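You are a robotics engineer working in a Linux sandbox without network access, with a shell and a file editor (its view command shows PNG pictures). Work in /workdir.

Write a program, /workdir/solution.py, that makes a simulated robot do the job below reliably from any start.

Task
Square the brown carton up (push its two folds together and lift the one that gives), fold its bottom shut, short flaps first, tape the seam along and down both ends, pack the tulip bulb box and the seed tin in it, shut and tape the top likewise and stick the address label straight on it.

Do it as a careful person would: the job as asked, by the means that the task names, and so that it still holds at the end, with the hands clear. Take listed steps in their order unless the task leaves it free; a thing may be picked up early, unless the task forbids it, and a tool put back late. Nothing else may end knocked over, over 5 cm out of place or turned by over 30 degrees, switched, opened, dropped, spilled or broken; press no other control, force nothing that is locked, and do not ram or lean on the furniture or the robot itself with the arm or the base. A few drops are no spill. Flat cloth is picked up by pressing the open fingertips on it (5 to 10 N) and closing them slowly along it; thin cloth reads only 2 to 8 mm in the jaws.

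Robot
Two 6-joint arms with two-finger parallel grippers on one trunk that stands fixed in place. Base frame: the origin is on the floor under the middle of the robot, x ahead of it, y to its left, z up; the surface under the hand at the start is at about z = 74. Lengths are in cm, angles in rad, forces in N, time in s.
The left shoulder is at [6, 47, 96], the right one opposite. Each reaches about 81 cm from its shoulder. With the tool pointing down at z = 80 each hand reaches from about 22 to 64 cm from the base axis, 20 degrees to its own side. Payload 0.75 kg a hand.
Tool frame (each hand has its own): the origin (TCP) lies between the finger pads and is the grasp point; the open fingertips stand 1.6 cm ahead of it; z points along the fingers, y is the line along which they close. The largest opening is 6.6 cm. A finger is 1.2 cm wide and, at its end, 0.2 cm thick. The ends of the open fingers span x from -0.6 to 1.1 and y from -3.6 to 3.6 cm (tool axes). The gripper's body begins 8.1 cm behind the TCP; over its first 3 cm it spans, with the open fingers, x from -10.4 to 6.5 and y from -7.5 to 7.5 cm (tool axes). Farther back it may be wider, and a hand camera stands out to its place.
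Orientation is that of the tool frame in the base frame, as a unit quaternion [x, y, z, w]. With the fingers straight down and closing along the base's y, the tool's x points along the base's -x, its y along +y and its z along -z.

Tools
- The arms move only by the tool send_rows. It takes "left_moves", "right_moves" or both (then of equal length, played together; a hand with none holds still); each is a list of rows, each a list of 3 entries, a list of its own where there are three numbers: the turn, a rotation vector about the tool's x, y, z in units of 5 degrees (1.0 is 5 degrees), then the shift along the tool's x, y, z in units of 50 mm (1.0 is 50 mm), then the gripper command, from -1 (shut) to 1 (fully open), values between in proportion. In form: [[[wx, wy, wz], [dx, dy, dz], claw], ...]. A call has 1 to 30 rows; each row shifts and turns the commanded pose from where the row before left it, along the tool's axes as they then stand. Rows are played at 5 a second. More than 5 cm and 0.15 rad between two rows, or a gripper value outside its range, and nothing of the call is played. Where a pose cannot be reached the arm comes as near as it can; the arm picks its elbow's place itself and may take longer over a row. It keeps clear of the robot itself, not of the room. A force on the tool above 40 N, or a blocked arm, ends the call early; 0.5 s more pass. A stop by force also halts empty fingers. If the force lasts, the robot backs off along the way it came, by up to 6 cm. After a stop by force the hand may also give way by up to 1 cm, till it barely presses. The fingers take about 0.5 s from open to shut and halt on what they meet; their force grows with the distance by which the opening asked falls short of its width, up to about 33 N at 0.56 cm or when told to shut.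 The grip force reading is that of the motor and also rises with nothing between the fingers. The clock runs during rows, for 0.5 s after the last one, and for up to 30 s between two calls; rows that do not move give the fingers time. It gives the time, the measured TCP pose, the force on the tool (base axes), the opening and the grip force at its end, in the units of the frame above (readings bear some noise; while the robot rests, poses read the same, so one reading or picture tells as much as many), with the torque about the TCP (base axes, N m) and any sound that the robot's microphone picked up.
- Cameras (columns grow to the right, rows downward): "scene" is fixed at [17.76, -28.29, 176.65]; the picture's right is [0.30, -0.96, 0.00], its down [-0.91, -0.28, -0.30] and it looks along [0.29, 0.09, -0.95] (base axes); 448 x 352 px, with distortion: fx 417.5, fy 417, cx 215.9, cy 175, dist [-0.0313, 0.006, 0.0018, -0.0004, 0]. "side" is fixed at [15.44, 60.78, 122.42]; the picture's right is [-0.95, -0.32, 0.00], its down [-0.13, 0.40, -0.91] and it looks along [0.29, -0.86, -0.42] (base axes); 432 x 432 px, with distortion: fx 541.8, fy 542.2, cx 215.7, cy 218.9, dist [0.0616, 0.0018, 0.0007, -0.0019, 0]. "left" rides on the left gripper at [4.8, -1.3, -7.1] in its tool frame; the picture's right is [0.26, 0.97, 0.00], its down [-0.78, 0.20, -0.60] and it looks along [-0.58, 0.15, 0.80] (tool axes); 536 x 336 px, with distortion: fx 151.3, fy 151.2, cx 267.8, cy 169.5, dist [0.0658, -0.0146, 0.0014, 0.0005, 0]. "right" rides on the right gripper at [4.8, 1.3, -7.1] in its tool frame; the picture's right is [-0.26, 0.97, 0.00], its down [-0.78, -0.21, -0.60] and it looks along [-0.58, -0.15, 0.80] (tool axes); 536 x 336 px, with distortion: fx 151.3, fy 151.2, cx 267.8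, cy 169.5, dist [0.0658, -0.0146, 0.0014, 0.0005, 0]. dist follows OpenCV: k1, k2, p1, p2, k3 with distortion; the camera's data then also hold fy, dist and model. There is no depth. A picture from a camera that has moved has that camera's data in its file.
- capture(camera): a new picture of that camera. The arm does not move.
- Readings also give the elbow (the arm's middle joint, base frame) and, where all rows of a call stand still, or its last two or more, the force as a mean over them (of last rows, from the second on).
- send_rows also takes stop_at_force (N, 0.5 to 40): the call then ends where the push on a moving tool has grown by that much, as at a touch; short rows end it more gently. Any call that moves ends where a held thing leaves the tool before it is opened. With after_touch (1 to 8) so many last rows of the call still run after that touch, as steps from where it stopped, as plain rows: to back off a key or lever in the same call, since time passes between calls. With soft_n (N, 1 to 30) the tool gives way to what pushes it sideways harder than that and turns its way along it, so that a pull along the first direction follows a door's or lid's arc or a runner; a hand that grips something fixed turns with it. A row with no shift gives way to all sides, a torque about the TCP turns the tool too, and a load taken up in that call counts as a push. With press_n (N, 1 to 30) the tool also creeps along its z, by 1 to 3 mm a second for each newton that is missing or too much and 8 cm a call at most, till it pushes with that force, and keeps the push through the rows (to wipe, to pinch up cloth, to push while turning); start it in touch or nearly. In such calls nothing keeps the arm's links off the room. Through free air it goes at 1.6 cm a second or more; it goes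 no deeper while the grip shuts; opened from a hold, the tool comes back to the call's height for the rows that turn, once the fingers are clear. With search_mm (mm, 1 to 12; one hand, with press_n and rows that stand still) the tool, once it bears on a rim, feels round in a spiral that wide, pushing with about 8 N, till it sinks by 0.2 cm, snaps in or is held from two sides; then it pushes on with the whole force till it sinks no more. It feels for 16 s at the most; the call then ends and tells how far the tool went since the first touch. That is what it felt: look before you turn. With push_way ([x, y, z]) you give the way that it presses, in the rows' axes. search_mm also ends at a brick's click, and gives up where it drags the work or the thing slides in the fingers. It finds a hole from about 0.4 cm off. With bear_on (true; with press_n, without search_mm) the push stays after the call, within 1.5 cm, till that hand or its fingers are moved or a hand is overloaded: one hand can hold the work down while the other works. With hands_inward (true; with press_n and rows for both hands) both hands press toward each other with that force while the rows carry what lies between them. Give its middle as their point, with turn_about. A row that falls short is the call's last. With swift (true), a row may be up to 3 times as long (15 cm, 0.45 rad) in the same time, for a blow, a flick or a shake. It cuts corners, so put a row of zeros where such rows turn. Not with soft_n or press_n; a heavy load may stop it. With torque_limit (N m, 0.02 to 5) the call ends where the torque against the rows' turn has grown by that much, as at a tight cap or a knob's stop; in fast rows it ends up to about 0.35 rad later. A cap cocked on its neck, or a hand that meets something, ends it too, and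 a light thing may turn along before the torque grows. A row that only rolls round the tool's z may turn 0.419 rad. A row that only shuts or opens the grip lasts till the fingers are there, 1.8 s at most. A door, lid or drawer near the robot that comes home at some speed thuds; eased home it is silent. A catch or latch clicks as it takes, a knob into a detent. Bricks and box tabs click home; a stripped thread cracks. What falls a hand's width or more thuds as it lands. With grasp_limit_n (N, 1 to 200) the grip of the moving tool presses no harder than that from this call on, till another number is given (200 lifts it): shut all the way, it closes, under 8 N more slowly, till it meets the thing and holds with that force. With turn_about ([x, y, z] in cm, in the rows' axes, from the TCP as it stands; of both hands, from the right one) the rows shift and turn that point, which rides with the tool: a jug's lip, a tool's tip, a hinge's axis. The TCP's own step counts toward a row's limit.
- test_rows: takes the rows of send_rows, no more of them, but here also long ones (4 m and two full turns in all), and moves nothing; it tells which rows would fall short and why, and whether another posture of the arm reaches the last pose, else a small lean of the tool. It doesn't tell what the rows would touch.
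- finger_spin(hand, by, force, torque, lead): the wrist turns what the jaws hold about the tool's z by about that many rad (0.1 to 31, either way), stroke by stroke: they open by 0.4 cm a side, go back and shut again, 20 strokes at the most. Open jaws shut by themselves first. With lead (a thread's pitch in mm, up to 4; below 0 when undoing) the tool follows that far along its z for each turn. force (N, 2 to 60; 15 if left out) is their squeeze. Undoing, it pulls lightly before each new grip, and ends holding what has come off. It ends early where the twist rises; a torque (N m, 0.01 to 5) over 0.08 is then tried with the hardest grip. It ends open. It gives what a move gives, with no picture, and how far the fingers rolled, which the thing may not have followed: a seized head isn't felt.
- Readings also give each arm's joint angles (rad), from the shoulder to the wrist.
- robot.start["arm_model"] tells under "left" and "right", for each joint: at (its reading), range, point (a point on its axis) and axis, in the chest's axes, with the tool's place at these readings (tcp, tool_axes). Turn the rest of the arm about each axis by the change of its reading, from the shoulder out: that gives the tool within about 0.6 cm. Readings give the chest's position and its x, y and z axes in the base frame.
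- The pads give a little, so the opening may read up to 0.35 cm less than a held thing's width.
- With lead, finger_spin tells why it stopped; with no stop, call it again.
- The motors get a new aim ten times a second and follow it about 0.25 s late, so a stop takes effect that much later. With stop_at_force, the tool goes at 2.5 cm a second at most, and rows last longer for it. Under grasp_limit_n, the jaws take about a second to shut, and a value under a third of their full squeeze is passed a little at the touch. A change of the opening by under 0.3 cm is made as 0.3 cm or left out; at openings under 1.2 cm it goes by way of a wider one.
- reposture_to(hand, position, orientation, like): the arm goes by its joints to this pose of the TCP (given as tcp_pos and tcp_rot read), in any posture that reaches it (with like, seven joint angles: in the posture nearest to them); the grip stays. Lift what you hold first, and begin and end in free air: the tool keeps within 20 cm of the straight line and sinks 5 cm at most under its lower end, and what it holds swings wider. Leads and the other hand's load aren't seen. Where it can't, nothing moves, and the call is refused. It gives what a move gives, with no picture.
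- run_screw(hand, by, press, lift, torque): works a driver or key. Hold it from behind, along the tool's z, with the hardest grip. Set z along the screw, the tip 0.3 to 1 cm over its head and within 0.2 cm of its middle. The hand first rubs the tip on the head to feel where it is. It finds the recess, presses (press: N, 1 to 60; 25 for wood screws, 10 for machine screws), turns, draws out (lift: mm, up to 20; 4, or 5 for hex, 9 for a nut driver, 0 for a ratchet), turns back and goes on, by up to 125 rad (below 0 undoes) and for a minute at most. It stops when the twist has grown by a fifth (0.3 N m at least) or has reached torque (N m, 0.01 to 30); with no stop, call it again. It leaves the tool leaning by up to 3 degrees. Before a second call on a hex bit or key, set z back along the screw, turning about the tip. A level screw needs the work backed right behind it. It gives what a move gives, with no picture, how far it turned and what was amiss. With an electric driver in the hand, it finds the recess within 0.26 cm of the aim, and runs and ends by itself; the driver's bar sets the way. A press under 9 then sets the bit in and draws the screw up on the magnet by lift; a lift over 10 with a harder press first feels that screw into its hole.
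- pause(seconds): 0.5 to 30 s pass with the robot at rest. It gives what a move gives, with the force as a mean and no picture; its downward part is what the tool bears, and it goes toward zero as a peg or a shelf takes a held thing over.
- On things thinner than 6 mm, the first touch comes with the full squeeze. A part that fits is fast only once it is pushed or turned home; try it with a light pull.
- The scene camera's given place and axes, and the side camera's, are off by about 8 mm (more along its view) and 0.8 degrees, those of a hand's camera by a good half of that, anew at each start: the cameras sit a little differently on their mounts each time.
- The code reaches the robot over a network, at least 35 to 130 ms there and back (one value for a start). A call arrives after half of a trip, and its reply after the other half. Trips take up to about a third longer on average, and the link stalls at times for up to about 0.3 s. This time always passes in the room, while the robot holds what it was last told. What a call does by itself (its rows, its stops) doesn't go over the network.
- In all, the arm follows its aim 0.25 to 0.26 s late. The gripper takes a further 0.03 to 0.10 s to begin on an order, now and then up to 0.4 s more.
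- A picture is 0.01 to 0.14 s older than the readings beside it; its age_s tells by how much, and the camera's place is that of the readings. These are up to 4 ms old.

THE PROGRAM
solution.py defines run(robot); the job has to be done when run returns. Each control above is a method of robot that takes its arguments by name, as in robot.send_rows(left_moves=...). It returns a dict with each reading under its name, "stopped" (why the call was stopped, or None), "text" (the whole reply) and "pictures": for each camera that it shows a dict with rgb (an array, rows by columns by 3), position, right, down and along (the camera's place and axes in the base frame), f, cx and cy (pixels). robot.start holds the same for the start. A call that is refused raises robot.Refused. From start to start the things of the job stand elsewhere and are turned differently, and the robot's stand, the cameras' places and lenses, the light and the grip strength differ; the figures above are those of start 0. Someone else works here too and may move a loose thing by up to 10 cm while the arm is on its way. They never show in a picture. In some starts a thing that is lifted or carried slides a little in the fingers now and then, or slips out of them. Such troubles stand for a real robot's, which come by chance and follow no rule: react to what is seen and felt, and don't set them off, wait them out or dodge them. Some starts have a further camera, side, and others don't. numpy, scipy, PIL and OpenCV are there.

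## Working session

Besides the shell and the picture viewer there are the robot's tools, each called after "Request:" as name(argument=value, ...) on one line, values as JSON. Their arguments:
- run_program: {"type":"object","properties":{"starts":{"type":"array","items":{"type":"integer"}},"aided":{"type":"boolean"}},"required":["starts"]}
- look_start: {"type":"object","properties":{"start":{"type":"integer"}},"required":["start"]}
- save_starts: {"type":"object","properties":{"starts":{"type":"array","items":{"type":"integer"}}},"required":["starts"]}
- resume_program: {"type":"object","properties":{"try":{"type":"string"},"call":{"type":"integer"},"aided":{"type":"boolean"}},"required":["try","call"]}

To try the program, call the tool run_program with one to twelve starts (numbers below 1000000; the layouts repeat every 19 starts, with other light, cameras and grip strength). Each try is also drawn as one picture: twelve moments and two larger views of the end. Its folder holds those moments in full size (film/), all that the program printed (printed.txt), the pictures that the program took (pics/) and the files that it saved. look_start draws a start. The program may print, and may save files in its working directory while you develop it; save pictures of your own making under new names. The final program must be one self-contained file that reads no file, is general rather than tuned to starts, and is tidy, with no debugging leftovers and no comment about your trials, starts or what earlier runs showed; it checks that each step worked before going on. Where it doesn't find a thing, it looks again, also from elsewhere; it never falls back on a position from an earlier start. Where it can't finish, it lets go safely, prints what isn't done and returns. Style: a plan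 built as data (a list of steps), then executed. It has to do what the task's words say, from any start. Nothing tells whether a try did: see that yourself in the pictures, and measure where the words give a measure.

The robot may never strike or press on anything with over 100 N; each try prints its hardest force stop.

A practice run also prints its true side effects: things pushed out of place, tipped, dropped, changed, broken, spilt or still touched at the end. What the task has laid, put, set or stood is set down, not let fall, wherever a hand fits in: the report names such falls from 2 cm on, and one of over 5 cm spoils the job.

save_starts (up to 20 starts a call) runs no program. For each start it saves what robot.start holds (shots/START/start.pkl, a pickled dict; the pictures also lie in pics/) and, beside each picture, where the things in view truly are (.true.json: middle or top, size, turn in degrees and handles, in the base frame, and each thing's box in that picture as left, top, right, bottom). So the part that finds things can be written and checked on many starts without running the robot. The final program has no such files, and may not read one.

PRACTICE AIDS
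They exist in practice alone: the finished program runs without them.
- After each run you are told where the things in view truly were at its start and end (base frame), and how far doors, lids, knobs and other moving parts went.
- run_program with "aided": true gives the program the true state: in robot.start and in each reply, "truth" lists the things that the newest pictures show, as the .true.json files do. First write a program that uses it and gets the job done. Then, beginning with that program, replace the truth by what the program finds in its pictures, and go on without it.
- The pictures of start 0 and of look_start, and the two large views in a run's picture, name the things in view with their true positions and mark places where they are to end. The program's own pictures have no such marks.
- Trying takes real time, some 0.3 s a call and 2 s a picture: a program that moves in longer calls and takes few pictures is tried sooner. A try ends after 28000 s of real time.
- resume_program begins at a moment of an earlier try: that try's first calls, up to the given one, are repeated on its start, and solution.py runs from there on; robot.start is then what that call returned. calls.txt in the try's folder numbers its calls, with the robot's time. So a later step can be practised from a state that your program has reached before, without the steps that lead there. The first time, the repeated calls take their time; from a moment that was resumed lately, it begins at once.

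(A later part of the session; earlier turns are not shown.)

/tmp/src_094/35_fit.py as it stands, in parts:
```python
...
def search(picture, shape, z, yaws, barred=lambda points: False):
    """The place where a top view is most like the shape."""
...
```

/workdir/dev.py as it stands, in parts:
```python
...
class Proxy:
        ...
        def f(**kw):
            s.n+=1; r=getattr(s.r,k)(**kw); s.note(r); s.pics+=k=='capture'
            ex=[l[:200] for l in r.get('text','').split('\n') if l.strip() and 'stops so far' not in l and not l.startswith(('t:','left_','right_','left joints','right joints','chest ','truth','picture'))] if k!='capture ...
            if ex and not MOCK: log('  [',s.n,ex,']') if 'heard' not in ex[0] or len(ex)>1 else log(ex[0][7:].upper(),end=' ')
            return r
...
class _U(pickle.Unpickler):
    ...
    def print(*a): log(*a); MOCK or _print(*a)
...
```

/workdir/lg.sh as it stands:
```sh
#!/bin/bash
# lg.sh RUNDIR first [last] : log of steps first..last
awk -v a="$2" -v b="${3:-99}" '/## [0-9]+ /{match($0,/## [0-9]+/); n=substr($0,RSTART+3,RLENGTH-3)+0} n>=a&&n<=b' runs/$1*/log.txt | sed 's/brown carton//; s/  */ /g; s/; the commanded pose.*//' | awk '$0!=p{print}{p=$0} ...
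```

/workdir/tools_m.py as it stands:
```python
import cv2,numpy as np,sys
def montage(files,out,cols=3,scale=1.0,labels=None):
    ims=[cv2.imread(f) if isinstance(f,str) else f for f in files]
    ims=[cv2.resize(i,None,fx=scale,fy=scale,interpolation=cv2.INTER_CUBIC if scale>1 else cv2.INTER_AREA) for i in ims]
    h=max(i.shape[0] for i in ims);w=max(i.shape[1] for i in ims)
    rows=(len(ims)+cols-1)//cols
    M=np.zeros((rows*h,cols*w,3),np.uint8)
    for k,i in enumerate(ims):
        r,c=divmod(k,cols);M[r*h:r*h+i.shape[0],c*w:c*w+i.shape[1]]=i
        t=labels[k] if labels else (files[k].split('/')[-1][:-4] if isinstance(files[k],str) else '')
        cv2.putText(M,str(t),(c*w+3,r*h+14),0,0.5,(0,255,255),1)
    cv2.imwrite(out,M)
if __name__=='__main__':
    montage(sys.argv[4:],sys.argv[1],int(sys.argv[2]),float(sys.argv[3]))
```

```bash
cd /workdir && W=170 ./lg.sh 096_start2 7 9; W=170 ./lg.sh 096_start7 7 9;  W=120 ./lg.sh 096_start4 10 11 | head -22; grep places runs/096*/log.txt | cut -c1-170
```

```text
## 7 stand the carton bottom up
 see lying carton (33.0,-12.6,-96) [97.3] m=0.95 #169 | c=[ 31.7 -21.7 81.9] yaw=-95 ez=0.00 a=[ 1. -0.08 0. ] front err [ 0.3 -1.7] -0.7
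 pinch [18 0]
 l tip [ 20.6 40.6 104.4] err [-0.24 0.11 0.01] [-0. 0. -0.3] F [0. 2. 2.] w 6.59
 r tip [ 25.7 -20.7 89.4] err [-0.01 -0.06 0.06] [-0.6 -0.6 0.8] F [-1. -0. 5.] w 0.35
 l tip [ 20.6 40.6 104.4] err [-0.24 0.11 0.01] [-0. 0. -0.3] F [-0. 0. 1.] w 6.59
 r tip [ 41.7 -11.4 92.8] err [0.18 0.16 0.36] [ 0.5 -0.1 -0. ] F [ 4. 2. 12.] w 0.3
 see standing carton (34.8,-13.7,-69) [ 8.7 0.9 1.8 -2. 2.1 -0.2 -0. ] m=0.36 #184 | wall [-1.2 -8.2 -5.2] -0.3
== 8 call 184 t 315
## 8 fold the bottom's short flaps
 see standing carton (34.7,-13.6,-69) [ 8.4 0.9 1.8 -1.6 1.7 -0.2 -0. ] m=0.35 #184 | wall [-1.2 -8.2 -5.2] -0.3
 see standing carton (35.4,-12.3,-64) [ 3.2 0.3 -0.1 53. 53. -0. -0.1] m=0.44 #195 | wall [-0.6 -8.3 -5.2] -1.7
== 9 call 195 t 336
## 9 fold the bottom's long flaps
 l tip [28.7 1.2 93.7] err [-0.01 -0.18 0.14] [ 0. -0.1 0.1] F [ 2. -4. -1.] w 0.0
 r tip [ 32.9 -13.5 89.5] err [ 0.12 -0.33 -0.02] [-0.2 -0.1 -0.3] F [0. 2. 3.] w 6.51
 frontB=-4 leftB=19 leftW=86 rightB=58 c=[ 35.6 -14.7 86.6] yaw=-70 ez=0.00 a=[ 0. 0. -1.]
 l tip [38.3 -6.4 91.6] err [ 0.1 0.94 -2.36] [ 3.8 -1.7 -1. ] F [ 0. -0. 1.] w 6.56
 r tip [ 36.5 -20.6 103.5] err [-0.14 -0.04 0.22] [ 0. -0.4 0.2] F [ 0. 0. -3.] w 1.67
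 backB=-3 frontB=-4 leftB=23 leftW=85 rightB=58 c=[ 32. -16.6 86.6] yaw=-58 ez=0.00 a=[ 0. 0. -1.]
 l tip [38.3 -6.4 91.6] err [-0.46 0.93 -3. ] [ 4.5 -1.3 -1.7] F [-1. 2. 1.] w 6.56
 r tip [ 35.5 -12.2 92.1] err [ 0.22 -1.15 -1.59] [-3.1 -2.4 2.8] F [-0. 0. 4.] w 6.56
 frontB=-4 leftB=23 leftW=88 rightB=71 c=[ 35.5 -17.4 86.9] yaw=-33 ez=-0.00 a=[-0.02 -0.03 -1. ]
 [ 257 ['stopped in row 3 (right hand): the force on the tool passed its limit at 44 N (the readings are from after the stop)
Trouble with 'fold the bottom's long flaps': stopped in row 3 (right hand): the force on the tool passed its limit at 44 N (the readings are from after the stop)
GAVE UP at 9
## 7 stand the carton bottom up
 see lying carton (34.7,-5.3,-85) [89.2] m=0.99 #161 | front err [0.3 0.2] -0.0
 pinch [18 0]
 l tip [ 19.8 40.5 104.3] err [-0.19 0.03 -0.04] [-0. 0.2 -0. ] F [0. 0. 2.] w 6.6
 r tip [ 29.2 -16.7 89.5] err [-0.03 0.26 0.03] [ 0.1 -0. 0.2] F [-1. 0. 4.] w 0.38
 l tip [ 19.8 40.5 104.3] err [-0.19 0.03 -0.04] [-0. 0.2 -0. ] F [-1. -0. 3.] w 6.6
 r tip [45.4 -8.3 92.8] err [ 0.08 -0.1 0.39] [ 0.2 -0. -0.5] F [4. 4. 9.] w 0.28
 see standing carton (39.0,-12.3,-62) [ 1.1 1. 1.4 2. 3. 0. -0. ] m=0.36 #175 | wall [-0.6 -8. -5.2] 0.2
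== 8 call 175 t 311
## 8 fold the bottom's short flaps
 see standing carton (39.0,-12.3,-62) [ 1.1 1. 1.4 2. 3. -0. -0. ] m=0.36 #175 | wall [-0.6 -8. -5.2] 0.2
 see standing carton (38.7,-12.4,-62) [ 0.5 3.4 -1.1 53. 53. 0.5 -0.1] m=0.41 #186 | wall [ 0.1 -7.7 -5.2] -1.3
== 9 call 186 t 331
## 9 fold the bottom's long flaps
 l tip [31.6 1. 93.7] err [-0.01 -0.06 -0.21] [ 0.2 -0.2 -0.3] F [ 3. -4. -3.] w 0.0
 r tip [ 36.3 -13.6 89.6] err [-0.01 -0.02 -0.33] [-0.1 0.1 0. ] F [-1. -3. 2.] w 4.32
 leftB=95 leftW=88 rightB=89 c=[ 38.6 -12.2 86.6] yaw=-61 ez=0.00 a=[ 0. 0. -1.]
 l tip [41.5 -6.4 91.6] err [-0.04 0.17 0.25] [0.7 0.3 0.2] F [-1. -0. 15.] w 6.6
 r tip [ 40. -20.7 103.6] err [-0.01 0.1 0.29] [ 0.2 -0.3 0. ] F [-0. 1. -3.] w 1.68
 backB=90 leftB=90 leftW=88 rightB=90 c=[ 38.3 -12.2 86.6] yaw=-59 ez=0.00 a=[ 0. 0. -1.]
 l tip [41.5 -6.4 91.6] err [-0.54 -0.15 0.19] [ 0.9 0.4 -0.2] F [ 1. -3. 14.] w 6.6
 r tip [ 38.8 -12.3 92.1] err [ 0.21 -0.21 -0.03] [-1.4 -1.1 -0. ] F [ 1. 4. 21.] w 6.52
 backB=90 backT=-4 frontB=90 frontT=5 leftB=90 leftW=88 c=[ 37.7 -12.5 86.6] yaw=-59 ez=0.00 a=[ 0. 0. -1.]
 see standing carton (38.0,-12.4,-60) [ 0.8 90. 90. 90. 90. 0.4 -0. ] m=0.62 #251 | backB=90 backT=-4 frontB=90 frontT=6 leftB=90 leftW=89 rightB=90 c=[ 37.7 -12.6 86.6] 
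== 10 call 251 t 426
## 10 take the tape gun
 see standing carton (37.7,-11.1,-59) [ 0.9 90. 90. 90. 90. 0.2 -0. ] m=0.71 #241 | backB=89 backT=-5 frontB=90 frontT=7
 see tape gun (39.3,-52.0,24) m=0.73 #241
 see held [46. 0.2 0.4 0.2 0.3 -0.4] m=0.57 #250 true 47.5 [-0.2 0.3 0.9] roller err [0.3 0.4 0.3]
== 11 call 250 t 426
## 11 tape the bottom
 [-12.6 -0. -5. ] [-12.5 -0. -5.1] [-6. 6. -2.] 2.16 true [-12.1 -0.3 -6. ] lean -2
 [-10.1 0. -5. ] [-8.9 0.8 -4.5] [-11. 5. -3.] 2.36 true [-12.1 0.2 -5.6] lean -9
 [-10.1 -0.4 -5. ] [-7.5 1.1 -4.1] [-11. 4. -4.] 2.52 true [-12.2 0.1 -5.3] lean -11
 [-10.1 -1.1 -5. ] [-6.3 1.3 -3.7] [-13. 7. -3.] 2.68 true [-12.3 -0. -5. ] lean -13
Trouble with 'tape the bottom': the carton gave way to the roller
 gun [49.6, -47.2, 98.0] 22.0 60 [74.9, 104.8]
 r tip [ 49.7 -47.4 98.9] err [-0.02 -0.14 -0.02] [-0.3 0. -0.2] F [ 1. -1. -1.] w 2.16
 gun [40.9, -51.5, 76.7] 25.0 2 [73.6, 80.5]
 r tip [ 39.8 -51.8 76. ] err [ 0.38 -0.2 0.7 ] [ 0.2 -0.8 -0.5] F [-6. -0. 11.] w 2.18
## 10 take the tape gun
 see standing carton (37.8,-11.1,-59) [ 0.9 90. 90. 90. 90. 0.3 -0. ] m=0.74 #274 | backB=89 backT=-4 frontB=90 frontT=6
 see tape gun (40.6,-51.5,23) m=0.70 #274
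 see held [42.8 0.4 0.4 0.2 0.6 -0.5] m=0.60 #283 true 44.5 [-0.1 0.3 0.8] roller err [0.4 0.2 0.3]
## 11 tape the bottom
 [-12.6 -0. -5. ] [-12.8 -0.4 -5. ] [-6. 6. -2.] 2.16 true [-12.1 -0.4 -5.2] lean -1
RIP [-10.1 0.2 -5. ] [-8.9 1.1 -4.4] [-11. 5. -4.] 2.38 true [-11.9 0.8 -4.7] lean -9
runs/096_start13/log.txt:   places {'gun': '(26.3,-62.8,9)', 'flat': '(32.0,-10.0,-71)', 'bottom': '(32.8,-16.1,-71)', 'packing': '(29.1,-7.3,-87)', 'top': '(31.6,-13.3,-
runs/096_start2/log.txt:   places {'gun': '(30.9,-54.5,-1)', 'flat': '(32.0,-6.0,-86)', 'bottom': '(34.5,-14.2,-69)', 'packing': '(31.9,-6.0,-80)', 'top': '(34.7,-11.9,-7
runs/096_start4/log.txt:   places {'gun': '(39.3,-52.0,24)', 'flat': '(38.2,1.2,-97)', 'bottom': '(38.2,-11.2,-61)', 'packing': '(37.3,-3.0,-66)', 'top': '(39.3,-10.6,-60
runs/096_start7/log.txt:   places {'gun': '(28.3,-53.1,18)', 'flat': '(34.0,0.0,-82)', 'bottom': '(38.7,-12.0,-61)', 'packing': '(37.3,-3.0,-66)', 'top': '(39.3,-10.6,-60
```

```bash
cd /workdir && cat src/45_job.py; cat src/35_fit.py; sed -n 50,100p src/40_things.py
```

```text
# ---------------------------------------------------------------- finding the things

LOOKOUT = {"left": tip(vec(24, 14, 108), aim(-25, 78)), "right": tip(vec(26, -38, 108), aim(0, 78))}
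ALL_ROUND = range(-180, 180, 10)
OPEN, CREASED, SHUT = (0, 0, 0, 0), (0, 0, 53, 53), (90, 90, 90, 90)  # angles of an end's flaps
HELD = 38, 0, 0.2, 0.5, 0, 0  # how the gun mostly hangs in the pinch


def held_pose(angle, along, across, up, roll, yaw):
    """The gun in the tool's frame, swung by angle from the fingers' line."""
    R = turn(Y, angle - 90) @ rot(rad(vec(roll, 0, yaw)))
    return Pose(R @ vec(along, across, up), R)


class Job:
    """The robot and what is known of the things on its table."""

    def __init__(self, robot):
        self.rig = Rig(robot)
        self.eyes = Eyes(self.rig)
        self.attempt = 0  # of the step at hand
        self.table = self.leaflet = self.label = self.gun = None
        self.flat, self.angle = None, 0  # the lying carton's left fold, and how far it is raised
        self.box = None  # the middle of the standing carton's upper creases
        self.held = None  # the gun in the right hand
        self.holding = False  # whether the left hand holds the flaps down
        self.items = {}
        self.places = {}  # where the carton is to be for each stage, and where the gun belongs
        self.label_grip = None  # azimuth and pitch of the fingers that hold the label

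    def views(self, lookouts=HANDS):
        """The scene camera's picture, then those of the hands, raised over the table."""
        yield self.eyes.look()
        for hand in lookouts:
            self.rig.fly(**{hand: LOOKOUT[hand]})
            self.rig.stay(hand, rows=2)
            picture = self.eyes.look(hand)
            self.rig.park(hand)
            yield picture

    def find(self, name, seek, needed, lookouts=HANDS):
        for picture in self.views(lookouts):
            place, extras, match = seek(picture)
            self.report(name, place, extras, match, picture)
            if match >= needed:
                return place, extras
        raise Trouble(f"the {name} is not to be seen")

    def fixtures(self, with_gun=True):
        return [STAND, *self.leaflet, *feeder_blocks(self.label), *(gun_blocks(self.gun) if with_gun else ())]

    def find_table(self):
        """The table's outline, and the leaflet that leans at its back."""
        picture, grid = self.eyes.look(), floor_grid()
        wood = morph(morph(is_green(picture.sample(picture.log, grid)), cv2.MORPH_CLOSE, 3), cv2.MORPH_OPEN, 7)
        if wood.sum() * CELL**2 < 1500:
            raise Trouble("the table is not to be seen")
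        self.table = ConvexHull(grid[wood, :2]).equations
        pale = (picture.sample(picture.shades["pale"], grid) > 0) & (self.inland(grid) > 0)
        for block in feeder_blocks(self.label):
            pale &= block.distance(grid, level=True) > 5
        sheet, self.leaflet = largest(morph(pale, cv2.MORPH_CLOSE, 3)), []
        if sheet.sum() * CELL**2 > 130:
            middle, (s, t), yaw = cv2.minAreaRect(grid[sheet, :2].astype(np.float32))
            self.leaflet = [Block(Place(vec(*middle, TABLE) + 0.5 * z * X, yaw), both_ways(s / 2), both_ways(t / 2), (0, z + 4))
                            for z in (0, 4, 8, 12)]

    def inland(self, points):
        """How far within the table's outline points lie."""
        return -(points[..., :2] @ self.table[:, :2].T + self.table[:, 2]).max(-1)

    def find_label(self):
        self.label, _ = self.find("label", lambda picture: locate(
            [picture], label_shape, search(picture, feeder_shape(), LABEL_LEVEL, ALL_ROUND)), 0.65)

    def find_gun(self):
        self.gun, _ = self.find("tape gun", lambda picture: locate(
            [picture], gun_shape, search(picture, gun_shape()[:2], GUN_LEVEL, ALL_ROUND)), 0.55, ["right"])

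    def seek_item(self, picture, item):
        near = [(block, 7) for block in self.leaflet] + [(block, 1) for block in feeder_blocks(self.label)]
        near += [(item_block(TULIPS, self.items[TULIPS]), 1)] if item == TIN else []

        def barred(points):
            return np.any([self.inland(points) < -1, *[block.distance(points, level=True) < by for block, by in near]], 0)

        guesses = [search(picture, item_shape(item), TABLE, range(0, 180, 10) if item.oblong else [0], barred)]
        guesses += [self.items[item]] if item in self.items else []
        return max((locate([picture], lambda: item_shape(item), guess) for guess in guesses), key=lambda found: found[2])

    def find_item(self, item):
        self.items[item], _ = self.find(item.name, lambda picture: self.seek_item(picture, item), 0.7)
        return self.items[item]

    def confirm_item(self, item):
        """Make sure, from the left hand just over it, that an item is still where it was seen."""
        picture, place = self.eyes.look("left"), self.items[item]
        seen, _, match = locate([picture], lambda: item_shape(item), place)
        self.report(item.name, seen, (), match, picture)
        if match < 0.3 or norm(seen.p - place.p) > 0.9 or item.oblong and abs(seen.yaw - place.yaw) > 8:
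            raise Trouble(f"the {item.name} has been moved")

    def find_lying_carton(self):
        """From one side, raised walls can look like a shifted carton; so a fit near what is expected counts for more."""
        angles = (2,) if self.angle < 8 else (2, 15, 23, 33, 48, 68, 87, 105)

        def merit(found):
            place, (angle,), match = found
            return match - (min(0.03 * norm(place.p - self.flat.p) + 0.003 * abs(angle - self.angle), 0.15) if self.flat else 0)

        def seek(picture):
            return max((locate([picture], tube_shape, search(picture, tube_shape(angle), TABLE, range(-135, -39, 5)),
                               [angle], (3, 3, 10, min(angle / 2, 6))) for angle in angles), key=merit)

        self.flat, (self.angle,) = self.find("lying carton", seek, 0.6)

    def find_box(self, near, flaps, lookouts=HANDS):
        """Look for the standing carton near a place, then all over; give its shear."""
        level, shut = near.p[2], flaps == SHUT
        spread = 2, 2, 8, 4 if flaps == OPEN and level == ON_FLAPS else 1, *[0.1 if shut else 3] * 4, 0.4, 0.4
        top = [("card", cuboid(both_ways(LONG), both_ways(WIDE), 0))]

        def seek(picture):
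            guesses = near, search(picture, top, level, near.yaw + np.arange(-60, 61, 10))
            return max((locate([picture], lambda *x: box_shape(level, *x), guess, (0, *flaps, 0, 0), spread)
                        for guess in guesses), key=lambda found: found[2])

        self.box, extras = self.find("standing carton", seek, 0.45 if shut else 0.28, lookouts)
        self.flaps = flaps
        return extras[0]

    def find_gun_in_hand(self):
        """See how far the gun has swung in the pinch, from above and from between the left fingers."""
        tool, pictures = self.rig.right.pose, [self.eyes.look(), self.eyes.look("left")]
        shape = gun_shape() + [("card", cuboid((21, 24.3), (-2.2, -2), (-2.4, 2.4)))]

        def model(x):
            held = held_pose(*x)
            return [(shade, (corners @ held.R.T + held.p) @ tool.R.T + tool.p) for shade, corners in shape]

        x, match = max((fit(pictures, model, vec(angle, *HELD[1:]), (8, 0.5, 0.2, 0.3, 1.5, 1.5))
                        for angle in range(20, 70, 8)), key=lambda found: found[1])
        self.report("held", None, x, match, pictures[0])
        if match < 0.12:
            raise Trouble("the tape gun is not to be seen in the hand")
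        self.hold_gun(held_pose(*x))

    def hold_gun(self, held):
        self.held = held
        self.rig.right.lever, self.rig.right.heft = held.p + held.R @ ROLLER, held.R @ GUN_HEFT


# ---------------------------------------------------------------- fitting shapes to pictures
# A shape is a list of convex parts, each given by the shade that it shows and by its corners.

def cuboid(s, t, z):
    return vec(*product(*map(np.atleast_1d, (s, t, z))))


def drum(s, t, z, radius):
    return np.vstack([cuboid(s + radius * cos(angle), t + radius * sin(angle), z) for angle in range(0, 360, 15)])


def search(picture, shape, z, yaws, barred=lambda points: False):
    """The place where a top view is most like the shape."""
    cell = 0.5
    half = int(max(norm(corners[:, :2], axis=1).max() for _, corners in shape) / cell) + 5
    views = [picture.sample(picture.shades[shade], floor_grid(z + corners[:, 2].max(), cell)) for shade, corners in shape]
    grid, found = floor_grid(z, cell), []
    penalty = 9.0 * barred(grid)
    for yaw in yaws:
        likeness = -penalty
        for (_, corners), view in zip(shape, views):
            inside = np.zeros((2 * half + 1,) * 2, np.uint8)
            outline = half - (corners @ turn(Z, yaw).T)[:, 1::-1] / cell
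            cv2.fillConvexPoly(inside, cv2.convexHull(outline.round().astype(np.int32)), 1)
            ring = morph(inside, cv2.MORPH_DILATE, 4) & (inside == 0)
            likeness = likeness + cv2.filter2D(view, -1, inside / inside.sum() - ring / ring.sum())
        found.append((likeness.max(), Place(grid.reshape(-1, 3)[likeness.argmax()], yaw)))
    return max(found, key=lambda f: f[0])[1]


def rim(picture, corners):
    """Weights of the corners that give points round a part's silhouette, and the outward way at each."""
    local = (corners - picture.p) @ picture.R
    hull = cv2.convexHull((local[:, :2] / np.maximum(local[:, 2:], 0.1)).astype(np.float32), returnPoints=False)[:, 0]
    weights, sides, pick = [], [], np.eye(len(corners))
    for a, b in zip(hull, np.roll(hull, -1)):
        across = np.cross(corners[b] - corners[a], unit(corners[a] - picture.p))
        count = int(norm(across) / 0.7 + 0.6)
        weights += [pick[a] + (i + 0.5) / count * (pick[b] - pick[a]) for i in range(count)]
        sides += [corners[b] - corners[a]] * count
    points = np.reshape(weights, (-1, len(corners))) @ corners
    along = picture.pixel(points + 0.01 * np.reshape(sides, (-1, 3))) - picture.pixel(points)
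    return np.reshape(weights, (-1, len(corners))), along[:, ::-1] * (1, -1) / norm(along, axis=1, keepdims=True).clip(1e-9)


def edges(picture, model, x, steps, reach):
    """How far (cm) the pictured edges lie outside the model's, where they show, and how that changes with x."""
    variants = [model(x + step) for step in np.diag(steps)]
    offsets, slopes, shown, hidden = [], [], [], []
    for i, (shade, corners) in enumerate(model(x)):
        weights, outward = rim(picture, corners)
        pixels = picture.pixel(weights @ corners)
        scale = norm(picture.pixel(weights @ corners + 0.1 * picture.R[:, 0]) - pixels, axis=1).clip(1e-3) / 0.1
        line = pixels[:, None] + np.linspace(-reach, reach, 15)[:, None] * (outward * scale[:, None])[:, None]
        profile, grey = (cv2.remap(picture.shades[kind], *np.moveaxis(line.clip(-9, 2000).astype(np.float32), -1, 0),
                                   cv2.INTER_LINEAR, borderValue=np.nan) for kind in (shade, "grey"))
        inner, outer = np.nan_to_num(profile[:, :2].mean(1)), np.nan_to_num(profile[:, -2:].mean(1))
        screened = picture.covered | (picture.ground(pixels, STAND_TOP)[:, 0] < STAND_FRONT + reach + 0.5)
        hidden.append(np.isnan(profile).any(1) | (grey[:, -2:].mean(1) > 0) & screened & (shade != "paper"))
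        shown.append((inner - outer > 0.9) & ~hidden[-1])
        offsets.append(reach * (2 * np.nan_to_num(profile.mean(1)) - inner - outer) / np.maximum(inner - outer, 0.1))
        slopes.append(np.column_stack([((picture.pixel(weights @ variant[i][1]) - pixels) * outward).sum(1) / scale
                                       for variant in variants]))
    return [np.concatenate(part) for part in (offsets, slopes, shown, hidden)]


def fit(pictures, model, start, spread, reaches=(2.4, 2.4, 1.5, 1.5, 0.9, 0.9, 0.7)):
    """The numbers x that make model(x) match the pictures, and the share of its open edges that then do."""
    spread, change = vec(*spread), np.zeros(len(start))
    for reach in reaches:
        found = [edges(picture, model, start + change * spread, 0.02 * spread, reach) for picture in pictures]
        offset, slope, shown, hidden = map(np.concatenate, zip(*found))
        slope, step = slope / 0.02, 0 * change
        for _ in range(3):
            weight = shown / ((0.25 * reach) ** 2 + (offset - slope @ step) ** 2) / 3
            step = np.linalg.solve((slope.T * weight) @ slope + np.eye(len(step)), (slope.T * weight) @ offset - change)
        change = change + step
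    matched = shown & (np.abs(offset - slope @ step) < 0.3)
    return start + change * spread, matched.sum() / max((~hidden).sum(), 0.5 * len(hidden))


def locate(pictures, shape, guess, extras=(), spread=(3, 3, 10)):
    """Fit a shape that stands level near a place; extras are further numbers that the shape takes."""
    def model(x):
        place = Place((*x[:2], guess.p[2]), x[2])
        return [(shade, place.world(corners)) for shade, corners in shape(*x[3:])]

    x, match = fit(pictures, model, vec(*guess.p[:2], guess.yaw, *extras), spread)
    return Place((*x[:2], guess.p[2]), x[2]), x[3:], match


def item_shape(item):
    if item.oblong:
        return [("pale", cuboid(both_ways(item.length / 2), both_ways(item.width / 2), (0, item.height)))]
    return [("metal", drum(0, 0, item.height, item.width / 2))]


def label_shape():
    return [("paper", cuboid(both_ways(LABEL[0] / 2), both_ways(LABEL[1] / 2), 0))]


def feeder_shape():
    """The label, and the feeder's top on three sides of it."""
    rims = ((6.2, 8.5), (-6, 6)), ((-3, 8), (4.3, 6)), ((-3, 8), (-6, -4.3))
    return label_shape() + [("grey", cuboid(s, t, 0)) for s, t in rims]


def gun_shape():
    return [("red", cuboid((-6, 6), (-1.2, 1.2), (-1.7, 1.7))), ("red", drum(12.4, 2.5, 2.5, 3.8)),
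            ("card", drum(12.4, 2.5, (-2.4, 2.4), 5.5))]


class Block:
    """A level box that stands for a thing in the way."""

    def __init__(self, place, s, t, z):
        low, high = vec(s, t, z).T
        self.place, self.half = place.moved(*(low + high) / 2), (high - low) / 2

    def distance(self, points, level=False):
        return (np.abs(self.place.local(points)) - self.half)[..., :2 if level else 3].max(-1)


def item_block(item, place):
    return Block(place, both_ways(item.length / 2), both_ways(item.width / 2), (0, item.height))


def feeder_blocks(label):
    return [Block(label, (-3.3, 8.6), (-6.2, 6.2), (-9, 0)), Block(label, (-5.7, 0), (-3.8, 3.8), (-3, 0))]


def gun_blocks(gun):
    return [Block(gun, s, t, (-4, 2.9)) for s, t in (((-6, 6), (-1.2, 1.2)), ((5, 18), (-3, 8)), ((18, 24.7), (-4.5, 3)))]


ORIGIN = Place((0, 0, 0), 0)
STAND = Block(ORIGIN, (-40, STAND_FRONT), (-90, 90), (0, STAND_TOP))
```

```bash
cd /workdir && sed -n 1,135p src/30_camera.py; cat sv.py; W=120 ./lg.sh 096_start4 11 11 | tail -12
```

```text
# ---------------------------------------------------------------- pictures and calibration

CELL = 0.25  # cell size of top views
SURVEY = {  # joint angles that show each hand camera the table in many ways
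    "left": [(-1.0, 0.35, 1.6, 0.6, 0.7, -1.85), (-0.78, 0.35, 1.4, -0.1, 1.2, -0.85),
             (-1.0, 0.7, 1.05, -0.8, 0.6, -0.7), (-0.9, 0.25, 1.6, -0.05, 1.0, 0.2),
             (-0.45, 0.05, 1.95, -0.85, 1.05, 0.9), (-1.1, 0.45, 1.25, 0.05, 1.3, 1.4),
             (-0.76, 0.3, 1.5, -0.1, 1.15, 2.1), (-0.8, 0.4, 1.35, -0.75, 0.7, 2.6)],
    "right": [(0.15, -0.24, 2.17, 0.0, 1.17, -1.9), (0.8, -0.05, 1.95, -0.1, 1.05, -1.2),
              (0.5, 0.05, 2.05, 0.85, 0.9, -0.1), (0.65, -0.05, 2.1, -0.45, 0.9, 0.5),
              (-0.05, -0.2, 2.3, 1.25, 1.4, 0.85), (-0.3, -0.2, 2.25, 1.05, 1.0, 1.4),
              (0.9, 0.5, 1.1, -0.2, 1.4, 1.65), (0.7, 0.1, 1.6, 0.0, 1.35, 2.3)]}


class Picture:
    """A picture with its camera's place."""

    covered = True  # whether the grey arms may hide something in it

    def __init__(self, data):
        self.rgb = np.asarray(data["rgb"])
        self.log = np.log(self.rgb.astype(np.float32) + 12)
        self.p = vec(*data["position"])
        self.R = frame(vec(*data["along"]), vec(*data["right"]))
        self.K = np.array([[data["f"], 0, data["cx"]], [0, data.get("fy", data["f"]), data["cy"]], [0, 0, 1]])
        self.dist = vec(*data.get("dist", [0] * 5))

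    @cached_property
    def tints(self):
        """Red over green, green over blue and brightness, with the table as the measure of the light."""
        green = is_green(self.log)
        log = self.log - (np.median(self.log[green], 0) if green.mean() > 0.01 else vec(4.55, 4.82, 4.57))
        return log[..., 0] - log[..., 1] - 0.27, log[..., 1] - log[..., 2] + 0.25, log.mean(-1)

    @cached_property
    def shades(self):
        """For each kind of surface, how much each pixel looks like it, from -1 to 1."""
        warm, yellow, light = self.tints

        def shade(*terms):
            return np.clip(np.min(terms, 0), -1, 1).astype(np.float32)

        colourless = shade((warm + 0.13) / 0.1, (0.16 - warm) / 0.08, (0.21 - yellow) / 0.1)
        pale = shade(colourless, (light - 0.05) / 0.25)
        return {"card": shade((warm + 0.02) / 0.15, (yellow - 0.18) / 0.12),
                "lit card": shade((warm + 0.02) / 0.15, (light - 0.05) / 0.3),
                "red": shade((warm - 0.35) / 0.2, (0.36 - yellow) / 0.2),
                "grey": shade((warm + 0.16) / 0.06, (0.12 - warm) / 0.06, (0.13 - yellow) / 0.06, (0.05 - light) / 0.15),
                "metal": shade(colourless, (light + 0.12) / 0.2), "pale": pale, "paper": pale}

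    def nudge(self, by):
        self.p, self.R = self.p + by[:3], rot(by[3:]) @ self.R

    def pixel(self, points):
        local = (np.asarray(points) - self.p) @ self.R
        x, y = np.moveaxis(local[..., :2] / np.maximum(local[..., 2:], 1e-3), -1, 0)
        k1, k2, p1, p2, k3 = self.dist
        r = np.minimum(x * x + y * y, 4.5)
        gain = 1 + r * (k1 + r * (k2 + r * k3))
        bent = [x * gain + 2 * p1 * x * y + p2 * (r + 2 * x * x), y * gain + p1 * (r + 2 * y * y) + 2 * p2 * x * y]
        return np.stack(bent, -1) * np.diag(self.K)[:2] + self.K[:2, 2]

    def ray(self, pixels):
        pixels = np.asarray(pixels, float)
        flat = cv2.undistortPoints(pixels.reshape(-1, 1, 2), self.K, self.dist).reshape(pixels.shape)
        return np.concatenate([flat, np.ones_like(flat[..., :1])], -1) @ self.R.T

    def ground(self, pixels, z):
        """Where the rays through these pixels meet height z."""
        ray = self.ray(pixels)
        return self.p + ray * (z - self.p[2]) / ray[..., 2:]

    def sample(self, image, points):
        """The image's values at a two-dimensional array of points."""
        where = np.clip(self.pixel(points), -9, 2000).astype(np.float32)
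        return cv2.remap(image, where[..., 0], where[..., 1], cv2.INTER_LINEAR)


def floor_grid(z=TABLE, cell=CELL):
    x, y = np.meshgrid(np.arange(85, 10, -cell), np.arange(50, -85, -cell), indexing="ij")
    return np.stack([x, y, np.full_like(x, z)], -1)


def morph(mask, operation, radius):
    size = 2 * int(radius) + 1
    disk = cv2.getStructuringElement(cv2.MORPH_ELLIPSE, (size, size))
    return cv2.morphologyEx(mask.astype(np.uint8), operation, disk) > 0


def largest(mask):
    labels, count = ndimage.label(mask)
    return labels == 1 + np.argmax(np.bincount(labels.ravel())[1:]) if count else mask


def blur(image, sigma):
    return cv2.GaussianBlur(image.astype(np.float32), (0, 0), sigma)


def is_green(log):
    return (log[..., 1] - log[..., 0] > 0.13) & (log[..., 1] - log[..., 2] > 0.05)


def is_brown(log):
    warmth = log[..., 0] - log[..., 1]
    return (warmth > 0.08) & (warmth < 0.45) & (log[..., 1] - log[..., 2] > 0.2)


def table_map(scene):
    """Points on the table and the flat carton, and which of them are that."""
    points = floor_grid()
    log = scene.sample(scene.log, points)
    card = morph(largest(morph(is_brown(log), cv2.MORPH_OPEN, 4)), cv2.MORPH_CLOSE, 8)
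    wood = largest(morph(is_green(log), cv2.MORPH_CLOSE, 2))
    points[..., 2] += blur(morph(card, cv2.MORPH_DILATE, 1), 2)
    return points, morph(morph(wood | card, cv2.MORPH_CLOSE, 3), cv2.MORPH_ERODE, 4)


def drift(points, camera):
    """How what is seen at points of a level plane drifts as the camera shifts and turns."""
    ray = points - camera
    move = np.concatenate([np.broadcast_to(np.eye(3), (len(ray), 3, 3)), np.cross(np.eye(3), ray[:, None])], 1)
    return move[..., :2] - ray[:, None, :2] * move[..., 2:] / ray[:, None, 2:]


def mismatch(scene, picture, flat, points, usable, scale):
    """Normal equations, in both cameras' poses, of the difference between their top views."""
    ray = points - picture.p
    near = norm(ray, axis=-1)
    seen = (usable & (picture.sample(flat, points) > 0.9) & (-ray[..., 2] > 0.33 * near)).astype(np.float32)
    if seen.sum() * CELL**2 < 300:
        return None
    crop = ndimage.find_objects(seen.astype(int))[0]
    points, seen, shrink = points[crop], seen[crop], max(1, int(scale / CELL / 1.2))
# sv.py RUN cols scale [filter regex] [first:last] -> v/a.png
import sys,glob,re
from tools_m import *
r=glob.glob(f'runs/{int(sys.argv[1]):03d}_*')[0]
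F=[f for f in sorted(glob.glob(r+'/pics/*.png')) if '/000_' not in f and re.search(sys.argv[4] if len(sys.argv)>4 else '',f.split('/')[-1])]
if len(sys.argv)>5: F=eval('F['+sys.argv[5]+']')
print(len(F)); montage(F,'v/a.png',int(sys.argv[2]),float(sys.argv[3]))
 [5.5 1. 1.4] [ 7.3 -0.3 0.7] [-0. 0. 9.] 2.28 true [4.8 0.4 1.4] lean -34
RIP, RIP [8.4 1.2 1.4] [10.8 -0.9 0. ] [-3. -1. 9.] 2.44 true [ 7.5 -0.2 1.3] lean -42
RIP [13.6 1.7 1.4] [13.9 1.7 1.6] [-5. -4. -6.] 2.18 true [13.6 2.5 0.6] lean -57
 [13.8 0.7 -3.2] [14.1 0.7 -3. ] [-4. -3. -3.] 2.18 true [13.6 1.6 -4.1] lean -77
RIP [12.1 0.3 -3.2] [12.1 -0.5 -3.2] [ 8. 0. -2.] 2.24 true [11.9 0.8 -5.4] lean -78
 [12.1 0.6 -3.7] [12. -0.3 -3.6] [ 3. -6. -3.] 2.26 true [12. 1.2 -6.1] lean -77
 [12.1 0.8 -4.2] [12. 0.1 -4.2] [ 3. -4. -2.] 2.26 true [12. 1.7 -6.8] lean -77
 [12.1 0.8 -4.7] [12. 0.2 -4.6] [ 5. -1. -0.] 2.26 true [11.9 1.8 -7.1] lean -77
 [12.1 0.6 -5.2] [12. 0.2 -5.1] [ 7. -1. -2.] 2.26 true [11.9 1.8 -7.6] lean -77
 [12.1 0.5 -6. ] [10.6 1.4 -4.2] [ 9. 6. -5.] 2.28 true [12. 2.5 -6.3] lean -46
SNAP [12.1 -0.3 -6. ] [10.4 0.8 -3.9] [ 9. 6. -6.] 2.28 true [12.1 2. -5.7] lean -39
== 12 call 344 t 554
```

```bash
cd /workdir && ls runs/096_start4/pics/*.png | tail -14 | xargs -n1 basename | tr '\n' ' '; cat > sv.py <<'E'
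# sv.py RUN cols scale [filter regex] [first:last] -> v/a.png
import sys,glob,re
from tools_m import *
r=glob.glob(f'runs/{sys.argv[1].zfill(3)}*')[0]
F=[f for f in sorted(glob.glob(r+'/pics/*.png')) if '/000_' not in f and re.search(sys.argv[4] if len(sys.argv)>4 else '',f.split('/')[-1])]
if len(sys.argv)>5: F=eval('F['+sys.argv[5]+']')
print(len(F)); montage(F,'v/a.png',int(sys.argv[2]),float(sys.argv[3]))
E
python3 sv.py 096_start4 2 0.9 right -11::2
```

```text
355_right.png 357_right.png 359_right.png 362_right.png 364_right.png 366_right.png 368_right.png 370_right.png 372_right.png 374_right.png 382_right.png 384_right.png 390_scene.png 400_scene.png 6
```

View /workdir/v/a.png

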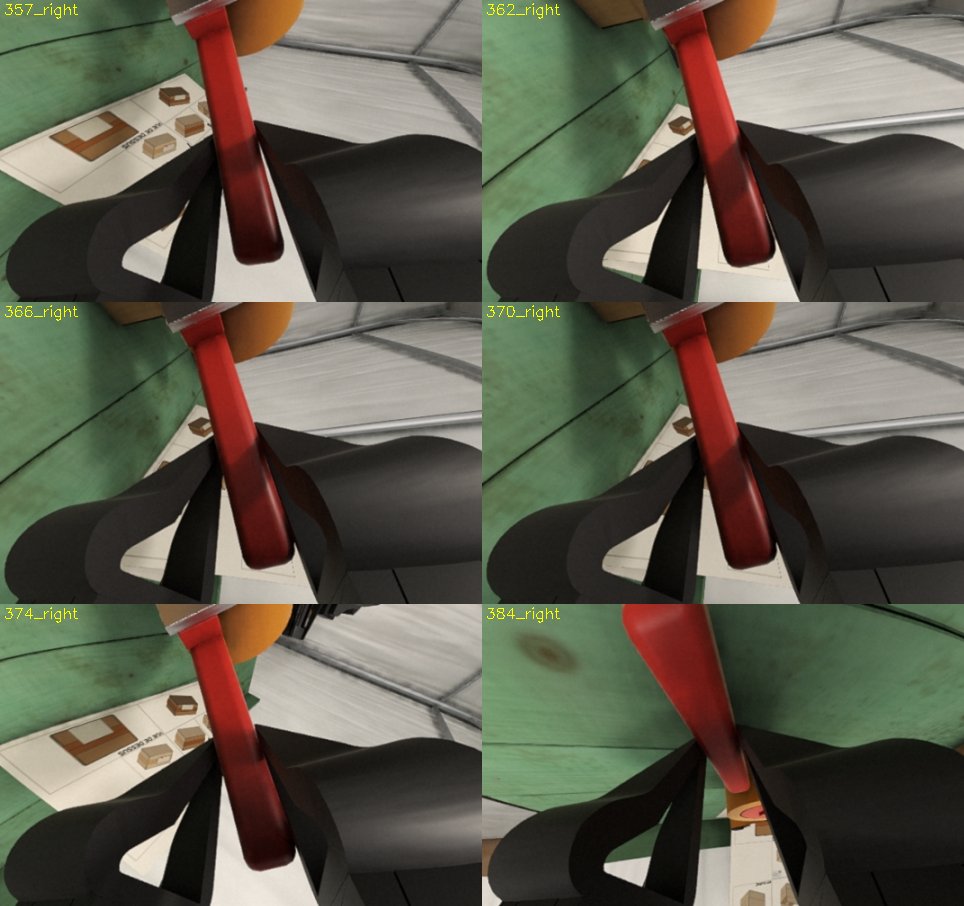

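```bash
cd /workdir && cat ed.py && cat src/80_plan.py && cat src/75_label.py
```

```text
def sub(f,a,b,n=1):
    import glob
    f=glob.glob(f'/workdir/src/{f}*')[0] if f[0].isdigit() else f
    s=open(f).read(); assert a in s,(f,a); open(f,'w').write(s.replace(a,b) if n==0 else s.replace(a,b,n))
def func(f,name,new):
    """replace a top-level def (or method, if name starts with spaces)"""
    import glob,re
    f=glob.glob(f'/workdir/src/{f}*')[0]; s=open(f).read(); ind=name[:len(name)-len(name.lstrip())]
    m=re.search(r'^'+ind+r'def '+name.strip()+r'\(.*\n(?:(?:'+ind+r'[ \t].*)?\n)*',s,re.M); assert m,name
    old=m.group(0); tail=old[len(old.rstrip('\n')):]
    open(f,'w').write(s[:m.start()]+(new.strip('\n')+tail if new else '')+s[m.end():])


# ---------------------------------------------------------------- finding room for each stage

HAND_BODY = np.vstack([cuboid((-1.3, 1.3), np.linspace(-7.5, 7.5, 5), (-9.8, -7.5)),
                       cuboid((-10.6, -6), (-2.3, 0, 2.3), (-14, -10)),
                       cuboid(6.5, (-2, 2), -8.3), cuboid(5.3, (-2, 2), -7.2),
                       cuboid((-2.5, 2.5), (-3, 3), (-22, -18, -14))])


def hand_points(poses, width=6.6):
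    fingers = [cuboid(both_ways(0.6 + 0.28 * back), both_ways(width / 2 + 0.2 + 0.33 * back), FINGERTIP - back)
               for back in (0, 3, 6)]
    return np.vstack([np.vstack([HAND_BODY, *fingers]) @ pose.R.T + pose.p for pose in poses])


def sheet(s, t, z):
    """Points all over a level rectangle with these ends."""
    return cuboid(*[np.linspace(*ends, int((ends[1] - ends[0]) / 3.5) + 2) for ends in (s, t)], z)


def shortfall(*margins):
    return sum(min(margin, 0) ** 2 for margin in margins)


class Need:
    """What a stage needs, in the carton's frame: free room, table underfoot, and hands in reach."""

    def __init__(self, room, feet=None, width=6.6, taping=False, **poses):
        self.room = np.vstack([room, *[hand_points(path, width) for path in poses.values()]])
        self.feet, self.taping, self.poses = feet, taping, poses

    def strain(self, job, place):
        points = place.world(self.room) + Z
        points = points[points[:, 2] < TABLE + 16]
        gaps = vec(*[block.distance(points).min(initial=9) for block in job.fixtures(not self.taping)])
        margins = [*2 * (gaps - 1.5), *5 * (gaps - 0.9)]
        for hand, path in self.poses.items():
            path = [place.pose(pose) for pose in path]
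            reach = [norm(pose.p - HAND * pose.R[:, 2] - SHOULDER[hand]) for pose in path]
            bend = min((abs(q[4]) for pose in path for q in postures(hand, pose)), default=1)
            margins += [58.5 - max(reach), (min(reach) - 20) / 2, 15 * (bend - 0.27)]
        if self.feet is not None:
            margins.append(job.inland(place.world(self.feet)).min() / 2)
        return shortfall(*margins)


@cache
def lying_needs():
    """For sliding the flat carton, for cracking it, for raising its walls, and for leaning them over."""
    across = both_ways(HIGH + FLAP - 1)
    feet, body = cuboid((0, 2 * LONG), both_ways(HIGH + 4), 0), sheet((1, FLAT - 1), across, 0.5)
    leaning = np.vstack([sheet((-z, 2 * LONG), both_ways(HIGH + FLAP + 0.5), z) for z in (0, 4, 7.5, 11)])
    stops = [behind_left_fold(ORIGIN, s, 0, angle) for s, angle in product((-3, 0), (0, 100))]
    return (Need(body),
            Need(body, feet, 0, left=[at_left_fold(ORIGIN, s, 0, pitch) for s, pitch in ((1, 66), (-1, 66), (-2, 58))],
                 right=[at_right_fold(ORIGIN, 1, z) for z in (0, 10)]),
            Need(body, left=stops, right=[shifted(astride_fold(ORIGIN, 15, 0), 2.2 * X)]),
            Need(leaning, feet, left=stops, right=[astride_fold(ORIGIN, 135)]))


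@cache
def pinch_needs(angle):
    """For each direction from which the right hand can pinch the near flap, the most level first."""
    top = top_wall(ORIGIN, angle)
    return {way: Need(top.p, right=to_near_flap(top, *way)[1:]) for way in product((13, 18, 23), (0, -15, -30))}


@cache
def standing_needs(level):
    """With the upper creases at level: for setting the carton down, for folding its flaps, and for taping them."""
    low, turned, slack = TABLE - level, *((0, 2) if level == ON_FLAPS else (180, 1))
    body = sheet(both_ways(LONG + slack), both_ways(WIDE + slack), (low + 2, low + 5))
    feet = cuboid(both_ways(LONG + 2 * slack - 4), both_ways(WIDE + 2 * slack - 4), 0)
    left, right = ([at_ends(ORIGIN.moved(z=-HIGH - 1.3 * cos(turned)), way * turned, 3, turned / 10)[hand] for way in (1.0, -1.0)]
                   for hand in HANDS)
    holds = [across_seam(ORIGIN), beside_seam(ORIGIN)]
    stages = (-15, 3, -5), (-15, -5, 0), (13, -4.8, -84), (17, -3, -42)
    gun = np.vstack([drum(12.4, 2.5, (-2.5, 2.5), 5.5), cuboid((-6, 0, 6), (-1.2, 1.2), (-1.7, 1.7)),
                     cuboid((22, 24.7), (-4.5, 2), (-3, 0, 3))])
    return (Need(body, feet, left=left, right=right + [ORIGIN.tool(0, WIDE, 5, 90, 87, -90)] * (level == ON_FLAPS)),
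            Need(Z, left=[at_short_flap(ORIGIN, -1, 100, -25, 25), at_far_flap(ORIGIN, 90), *holds]),
            Need(np.vstack([gun @ pose.R.T + pose.p for pose in (gun_over(ORIGIN, *stage) for stage in stages)]), taping=True,
                 right=[with_gun(held_pose(*HELD), ORIGIN, *stage) for stage in stages]))


def standing_place(job, level, needs, distance, slew):
    """A free place at about that distance from the left shoulder, with the seam pointing to it within slew."""
    rated = []
    for az, farther, yaw in product(range(-76, -51), (-6, -4.5, -3, -2, -1, 0, 1, 2), range(-slew, 13, 4)):
        place = Place((*(SHOULDER["left"] + (distance + farther) * heading(az))[:2], level), az + yaw)
        dislike = ((az + 61) / 10) ** 2 + (farther / (1.5 if farther > 0 else 4)) ** 2 + (1.2 * yaw / slew) ** 2
        rated.append((sum(need.strain(job, place) for need in needs) + dislike, place))
    return min(rated, key=lambda r: r[0])[1]


def best_shift(job, flat, leaning, pinches):
    """The strain and the shift of the best place, right of flat, to lean the walls over and pinch the flap."""
    return min((leaning.strain(job, flat.moved(shift)) + shift / 15
                + min(need.strain(job, flat.moved(shift)) + (pitch - 13) / 10 for (pitch, _), need in pinches.items()), shift)
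               for shift in (0, 4, 8, 12))


def lying_strain(job, flat):
    """How ill suited a place is for squaring the carton."""
    _, cracking, raising, leaning = lying_needs()
    return (cracking.strain(job, flat) + raising.strain(job, flat) + shortfall((18 - abs(flat.yaw + 88)) / 4)
            + best_shift(job, flat, leaning, pinch_needs(85))[0])


def lying_place(job):
    """Where to square the carton: where it lies, unless there is too little room or reach there."""
    sliding, cracking, raising, _ = lying_needs()
    start = job.flat

    def effort(place):
        return norm(place.at(FLAT / 2) - start.at(FLAT / 2)) / 10 + abs(place.yaw - start.yaw) / 8 + (place is not start)

    places = [start] + [Place((x, y, TABLE), start.yaw + yaw) for x, y, yaw in
                        product(range(26, 51, 2), range(-18, 7, 2), range(-24, 25, 6))]
    places.sort(key=lambda place: effort(place) + cracking.strain(job, place) + raising.strain(job, place)
                + shortfall((18 - abs(place.yaw + 88)) / 4))
    return min(places[:60], key=lambda place: effort(place) + lying_strain(job, place)
               + sum(sliding.strain(job, start.toward(place, share)) for share in (0.3, 0.6)))


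def box_block(box):
    return Block(box, both_ways(LONG + CARD / 2), both_ways(WIDE + CARD / 2), (TABLE - box.p[2], CARD))


def label_grips(job):
    """For each azimuth and pitch of the left fingers at the label: the room that they need, and their drawback."""
    grips = {}
    for az, pitch in product((-20, -30, -10, -40), (12, 20)):
        way = to_label(job.label, az, pitch)
        room = hand_points(way[1:5], 3.3)
        grips[az, pitch] = room, (abs(az + 20) / 20 + (pitch - 12) / 8 + shortfall(
            STAND.distance(room).min() - 0.5, 20 * (job.rig.left.posture(way)[0] - 0.1)))
    return grips


def label_strain(box, room, drawback):
    return drawback + shortfall(box_block(box).distance(room).min() - 1.5)


def labelling_place(job):
    """Where the shut carton leaves the left hand room at the feeder."""
    ends = at_ends(ORIGIN.moved(z=1.3 - HIGH), 180, 3, 18)
    need = Need(sheet(both_ways(LONG), both_ways(WIDE), -5), cuboid(both_ways(LONG - 3), both_ways(WIDE - 3), 0),
                left=[ends["left"], at_label(ORIGIN.moved(t=3.4), -20, pitch=26)], right=[ends["right"]])
    grips = label_grips(job).values()

    def cost(place):
        way = norm(place.p - job.box.p)
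        return min(label_strain(place, *grip) for grip in grips) + (way > 0) * (1 + way / 10 + need.strain(job, place))

    return min((Place(job.box.p + (x, y, 0), job.box.yaw) for x, y in product(range(-6, 9, 2), range(0, -25, -2))), key=cost)


def working_room(job):
    """Points that the carton and the hands will sweep in the stages still to come before packing."""
    points = [job.places["bottom"].world(need.room) for need in standing_needs(ON_FLAPS)]
    points += [job.places["packing"].world(standing_needs(ON_BOTTOM)[0].room)]
    sliding, cracking, raising, leaning = lying_needs()
    flat = job.places["flat"]
    shift = best_shift(job, flat, leaning, pinch_needs(85))[1]
    points += [job.flat.toward(flat, share).world(sliding.room) for share in (0, 0.5)]
    points += [flat.world(cracking.room), flat.world(raising.room), flat.moved(shift).world(leaning.room)]
    points = np.vstack(points)
    return points[points[:, 2] < TABLE + 11]


def item_strain(job, item, place, room, margin=0):
    """How badly an item at place is in the way, or out of easy reach."""
    reach = norm((place.p - SHOULDER["left"])[:2])
    return shortfall(item_block(item, place).distance(room).min() - 2 - margin, 57 - margin - reach, (reach - 24) / 2)


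def footprint(item, place):
    return place.world(sheet(both_ways(item.length / 2), both_ways(item.width / 2), 1))


def crowding(points, blocks):
    return shortfall(*[2 * (block.distance(points, level=True).min() - 3) for block in blocks])


def waiting_places(job, item, room, blocks):
    """The best free places on the table for an item, each with its cost."""
    start, rated = job.items[item], []
    for x, y, yaw in product(range(20, 60, 2), range(0, 44, 2), range(-90, 90, 30) if item.oblong else [0]):
        place = Place((x, y, TABLE), start.yaw * item.oblong + yaw)
        points = footprint(item, place)
        footing = job.inland(points).min() - 2
        if footing > -1:
            rated.append((item_strain(job, item, place, room, 1) + item_strain(job, item, place, room, 4) / 20
                          + norm(place.p - start.p) / 20 + abs(yaw) / 120 + shortfall(2 * footing) + crowding(points, blocks), place))
    return sorted(rated, key=lambda r: r[0])[:60]


def waiting_place(job, item, room):
    """Where an item can wait, leaving a place for the other one if that has to move as well."""
    other = TIN if item == TULIPS else TULIPS
    ours = waiting_places(job, item, room, [*job.fixtures(), item_block(other, job.items[other])])
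    moves = item_strain(job, other, job.items[other], room) > 0.1
    theirs = [(cost, footprint(other, place)) for cost, place in waiting_places(job, other, room, job.fixtures())] if moves else []
    return min(ours, key=lambda r: r[0] + min(
        (cost + crowding(points, [item_block(item, r[1])]) for cost, points in theirs), default=0))[1]


# ---------------------------------------------------------------- the label

PINCHED = 1.8 - LABEL[0] / 2  # where the label is held, from its middle


def at_label(label, az, back=0, z=0, pitch=12):
    pose = label.tool(PINCHED, 0, z, az, pitch, -90)
    return shifted(pose, -back * heading(label.yaw + az))


def to_label(label, az, pitch):
    """The way of the left hand onto the label's free end, and up with it."""
    return [at_label(label, az, 4.5, 14, pitch), at_label(label, az, 4.5, 0, pitch), at_label(label, az, 0, 0, pitch),
            *[at_label(label.moved(s), az, 0, z, pitch) for s, z in ((-1.5, 1.5), (-3.5, 4), (-6, 9), (-7, 15))]]


def take_label(job, az, pitch):
    """Pinch the end that overhangs the feeder and peel the label off."""
    rig, path = job.rig, to_label(job.label, az, pitch)
    job.label_grip = az, pitch
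    rig.left.grip = 0
    rig.fly(left=path)
    rig.move(left=path[1])
    rig.settle("left")
    rig.move(left=path[2], step=1)
    rig.settle("left")
    rig.jaws(rows=5, limit=200, left=-1)
    rig.move(left=path[3:], step=1)
    job.trace("label")


def stick_label(job):
    """Lay the label on the far half of the top; the right fingers dab it down before the left ones let go."""
    rig, box = job.rig, job.box
    goal = box.moved(t=3.4)

    def left(z, pitch=26, back=0):
        return at_label(goal, job.label_grip[0], back, z, pitch)

    def right(s, z):
        return goal.tool(s, 0, z, 180, 65)

    def dab(s):
        rig.move(right=[shifted(rig.right.target, 1.2 * Z), right(s, 1.5)], push={"right": 0 * Z})
        rig.move(right=right(s, 0.4), step=0.6)
        rig.press(right=-6 * Z)

    rig.right.grip = grip_for(4.2)
    rig.fly(right=[right(14, 14), right(4.5, 0), right(-5, 0)])
    rig.move(left=[left(12, 15), left(8, 15)])
    rig.settle("left")
    job.trace("label")
    rig.move(left=left(3, 20), step=1)
    rig.move(left=left(0.6), step=0.7)
    rig.settle("left")
    job.trace("label")
    rig.move(right=right(4.7, 3))
    rig.settle("right")
    for s in (4.7, 2.2, -0.3):
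        dab(s)
    job.trace("label")
    rig.move(left=left(1.1), grip={"left": grip_for(1.2)}, hold=2)
    rig.move(left=left(1.1, back=3), step=0.5)
    job.trace("label")
    rig.move(left=[left(3, back=10), left(14, back=14)], step=2)
    for s in (-2.6, -4.9):
        dab(s)
    rig.move(right=[right(-4.9, 3), right(5, 14)], push={"right": 0 * Z})
    rig.park()
    job.trace("label")
```

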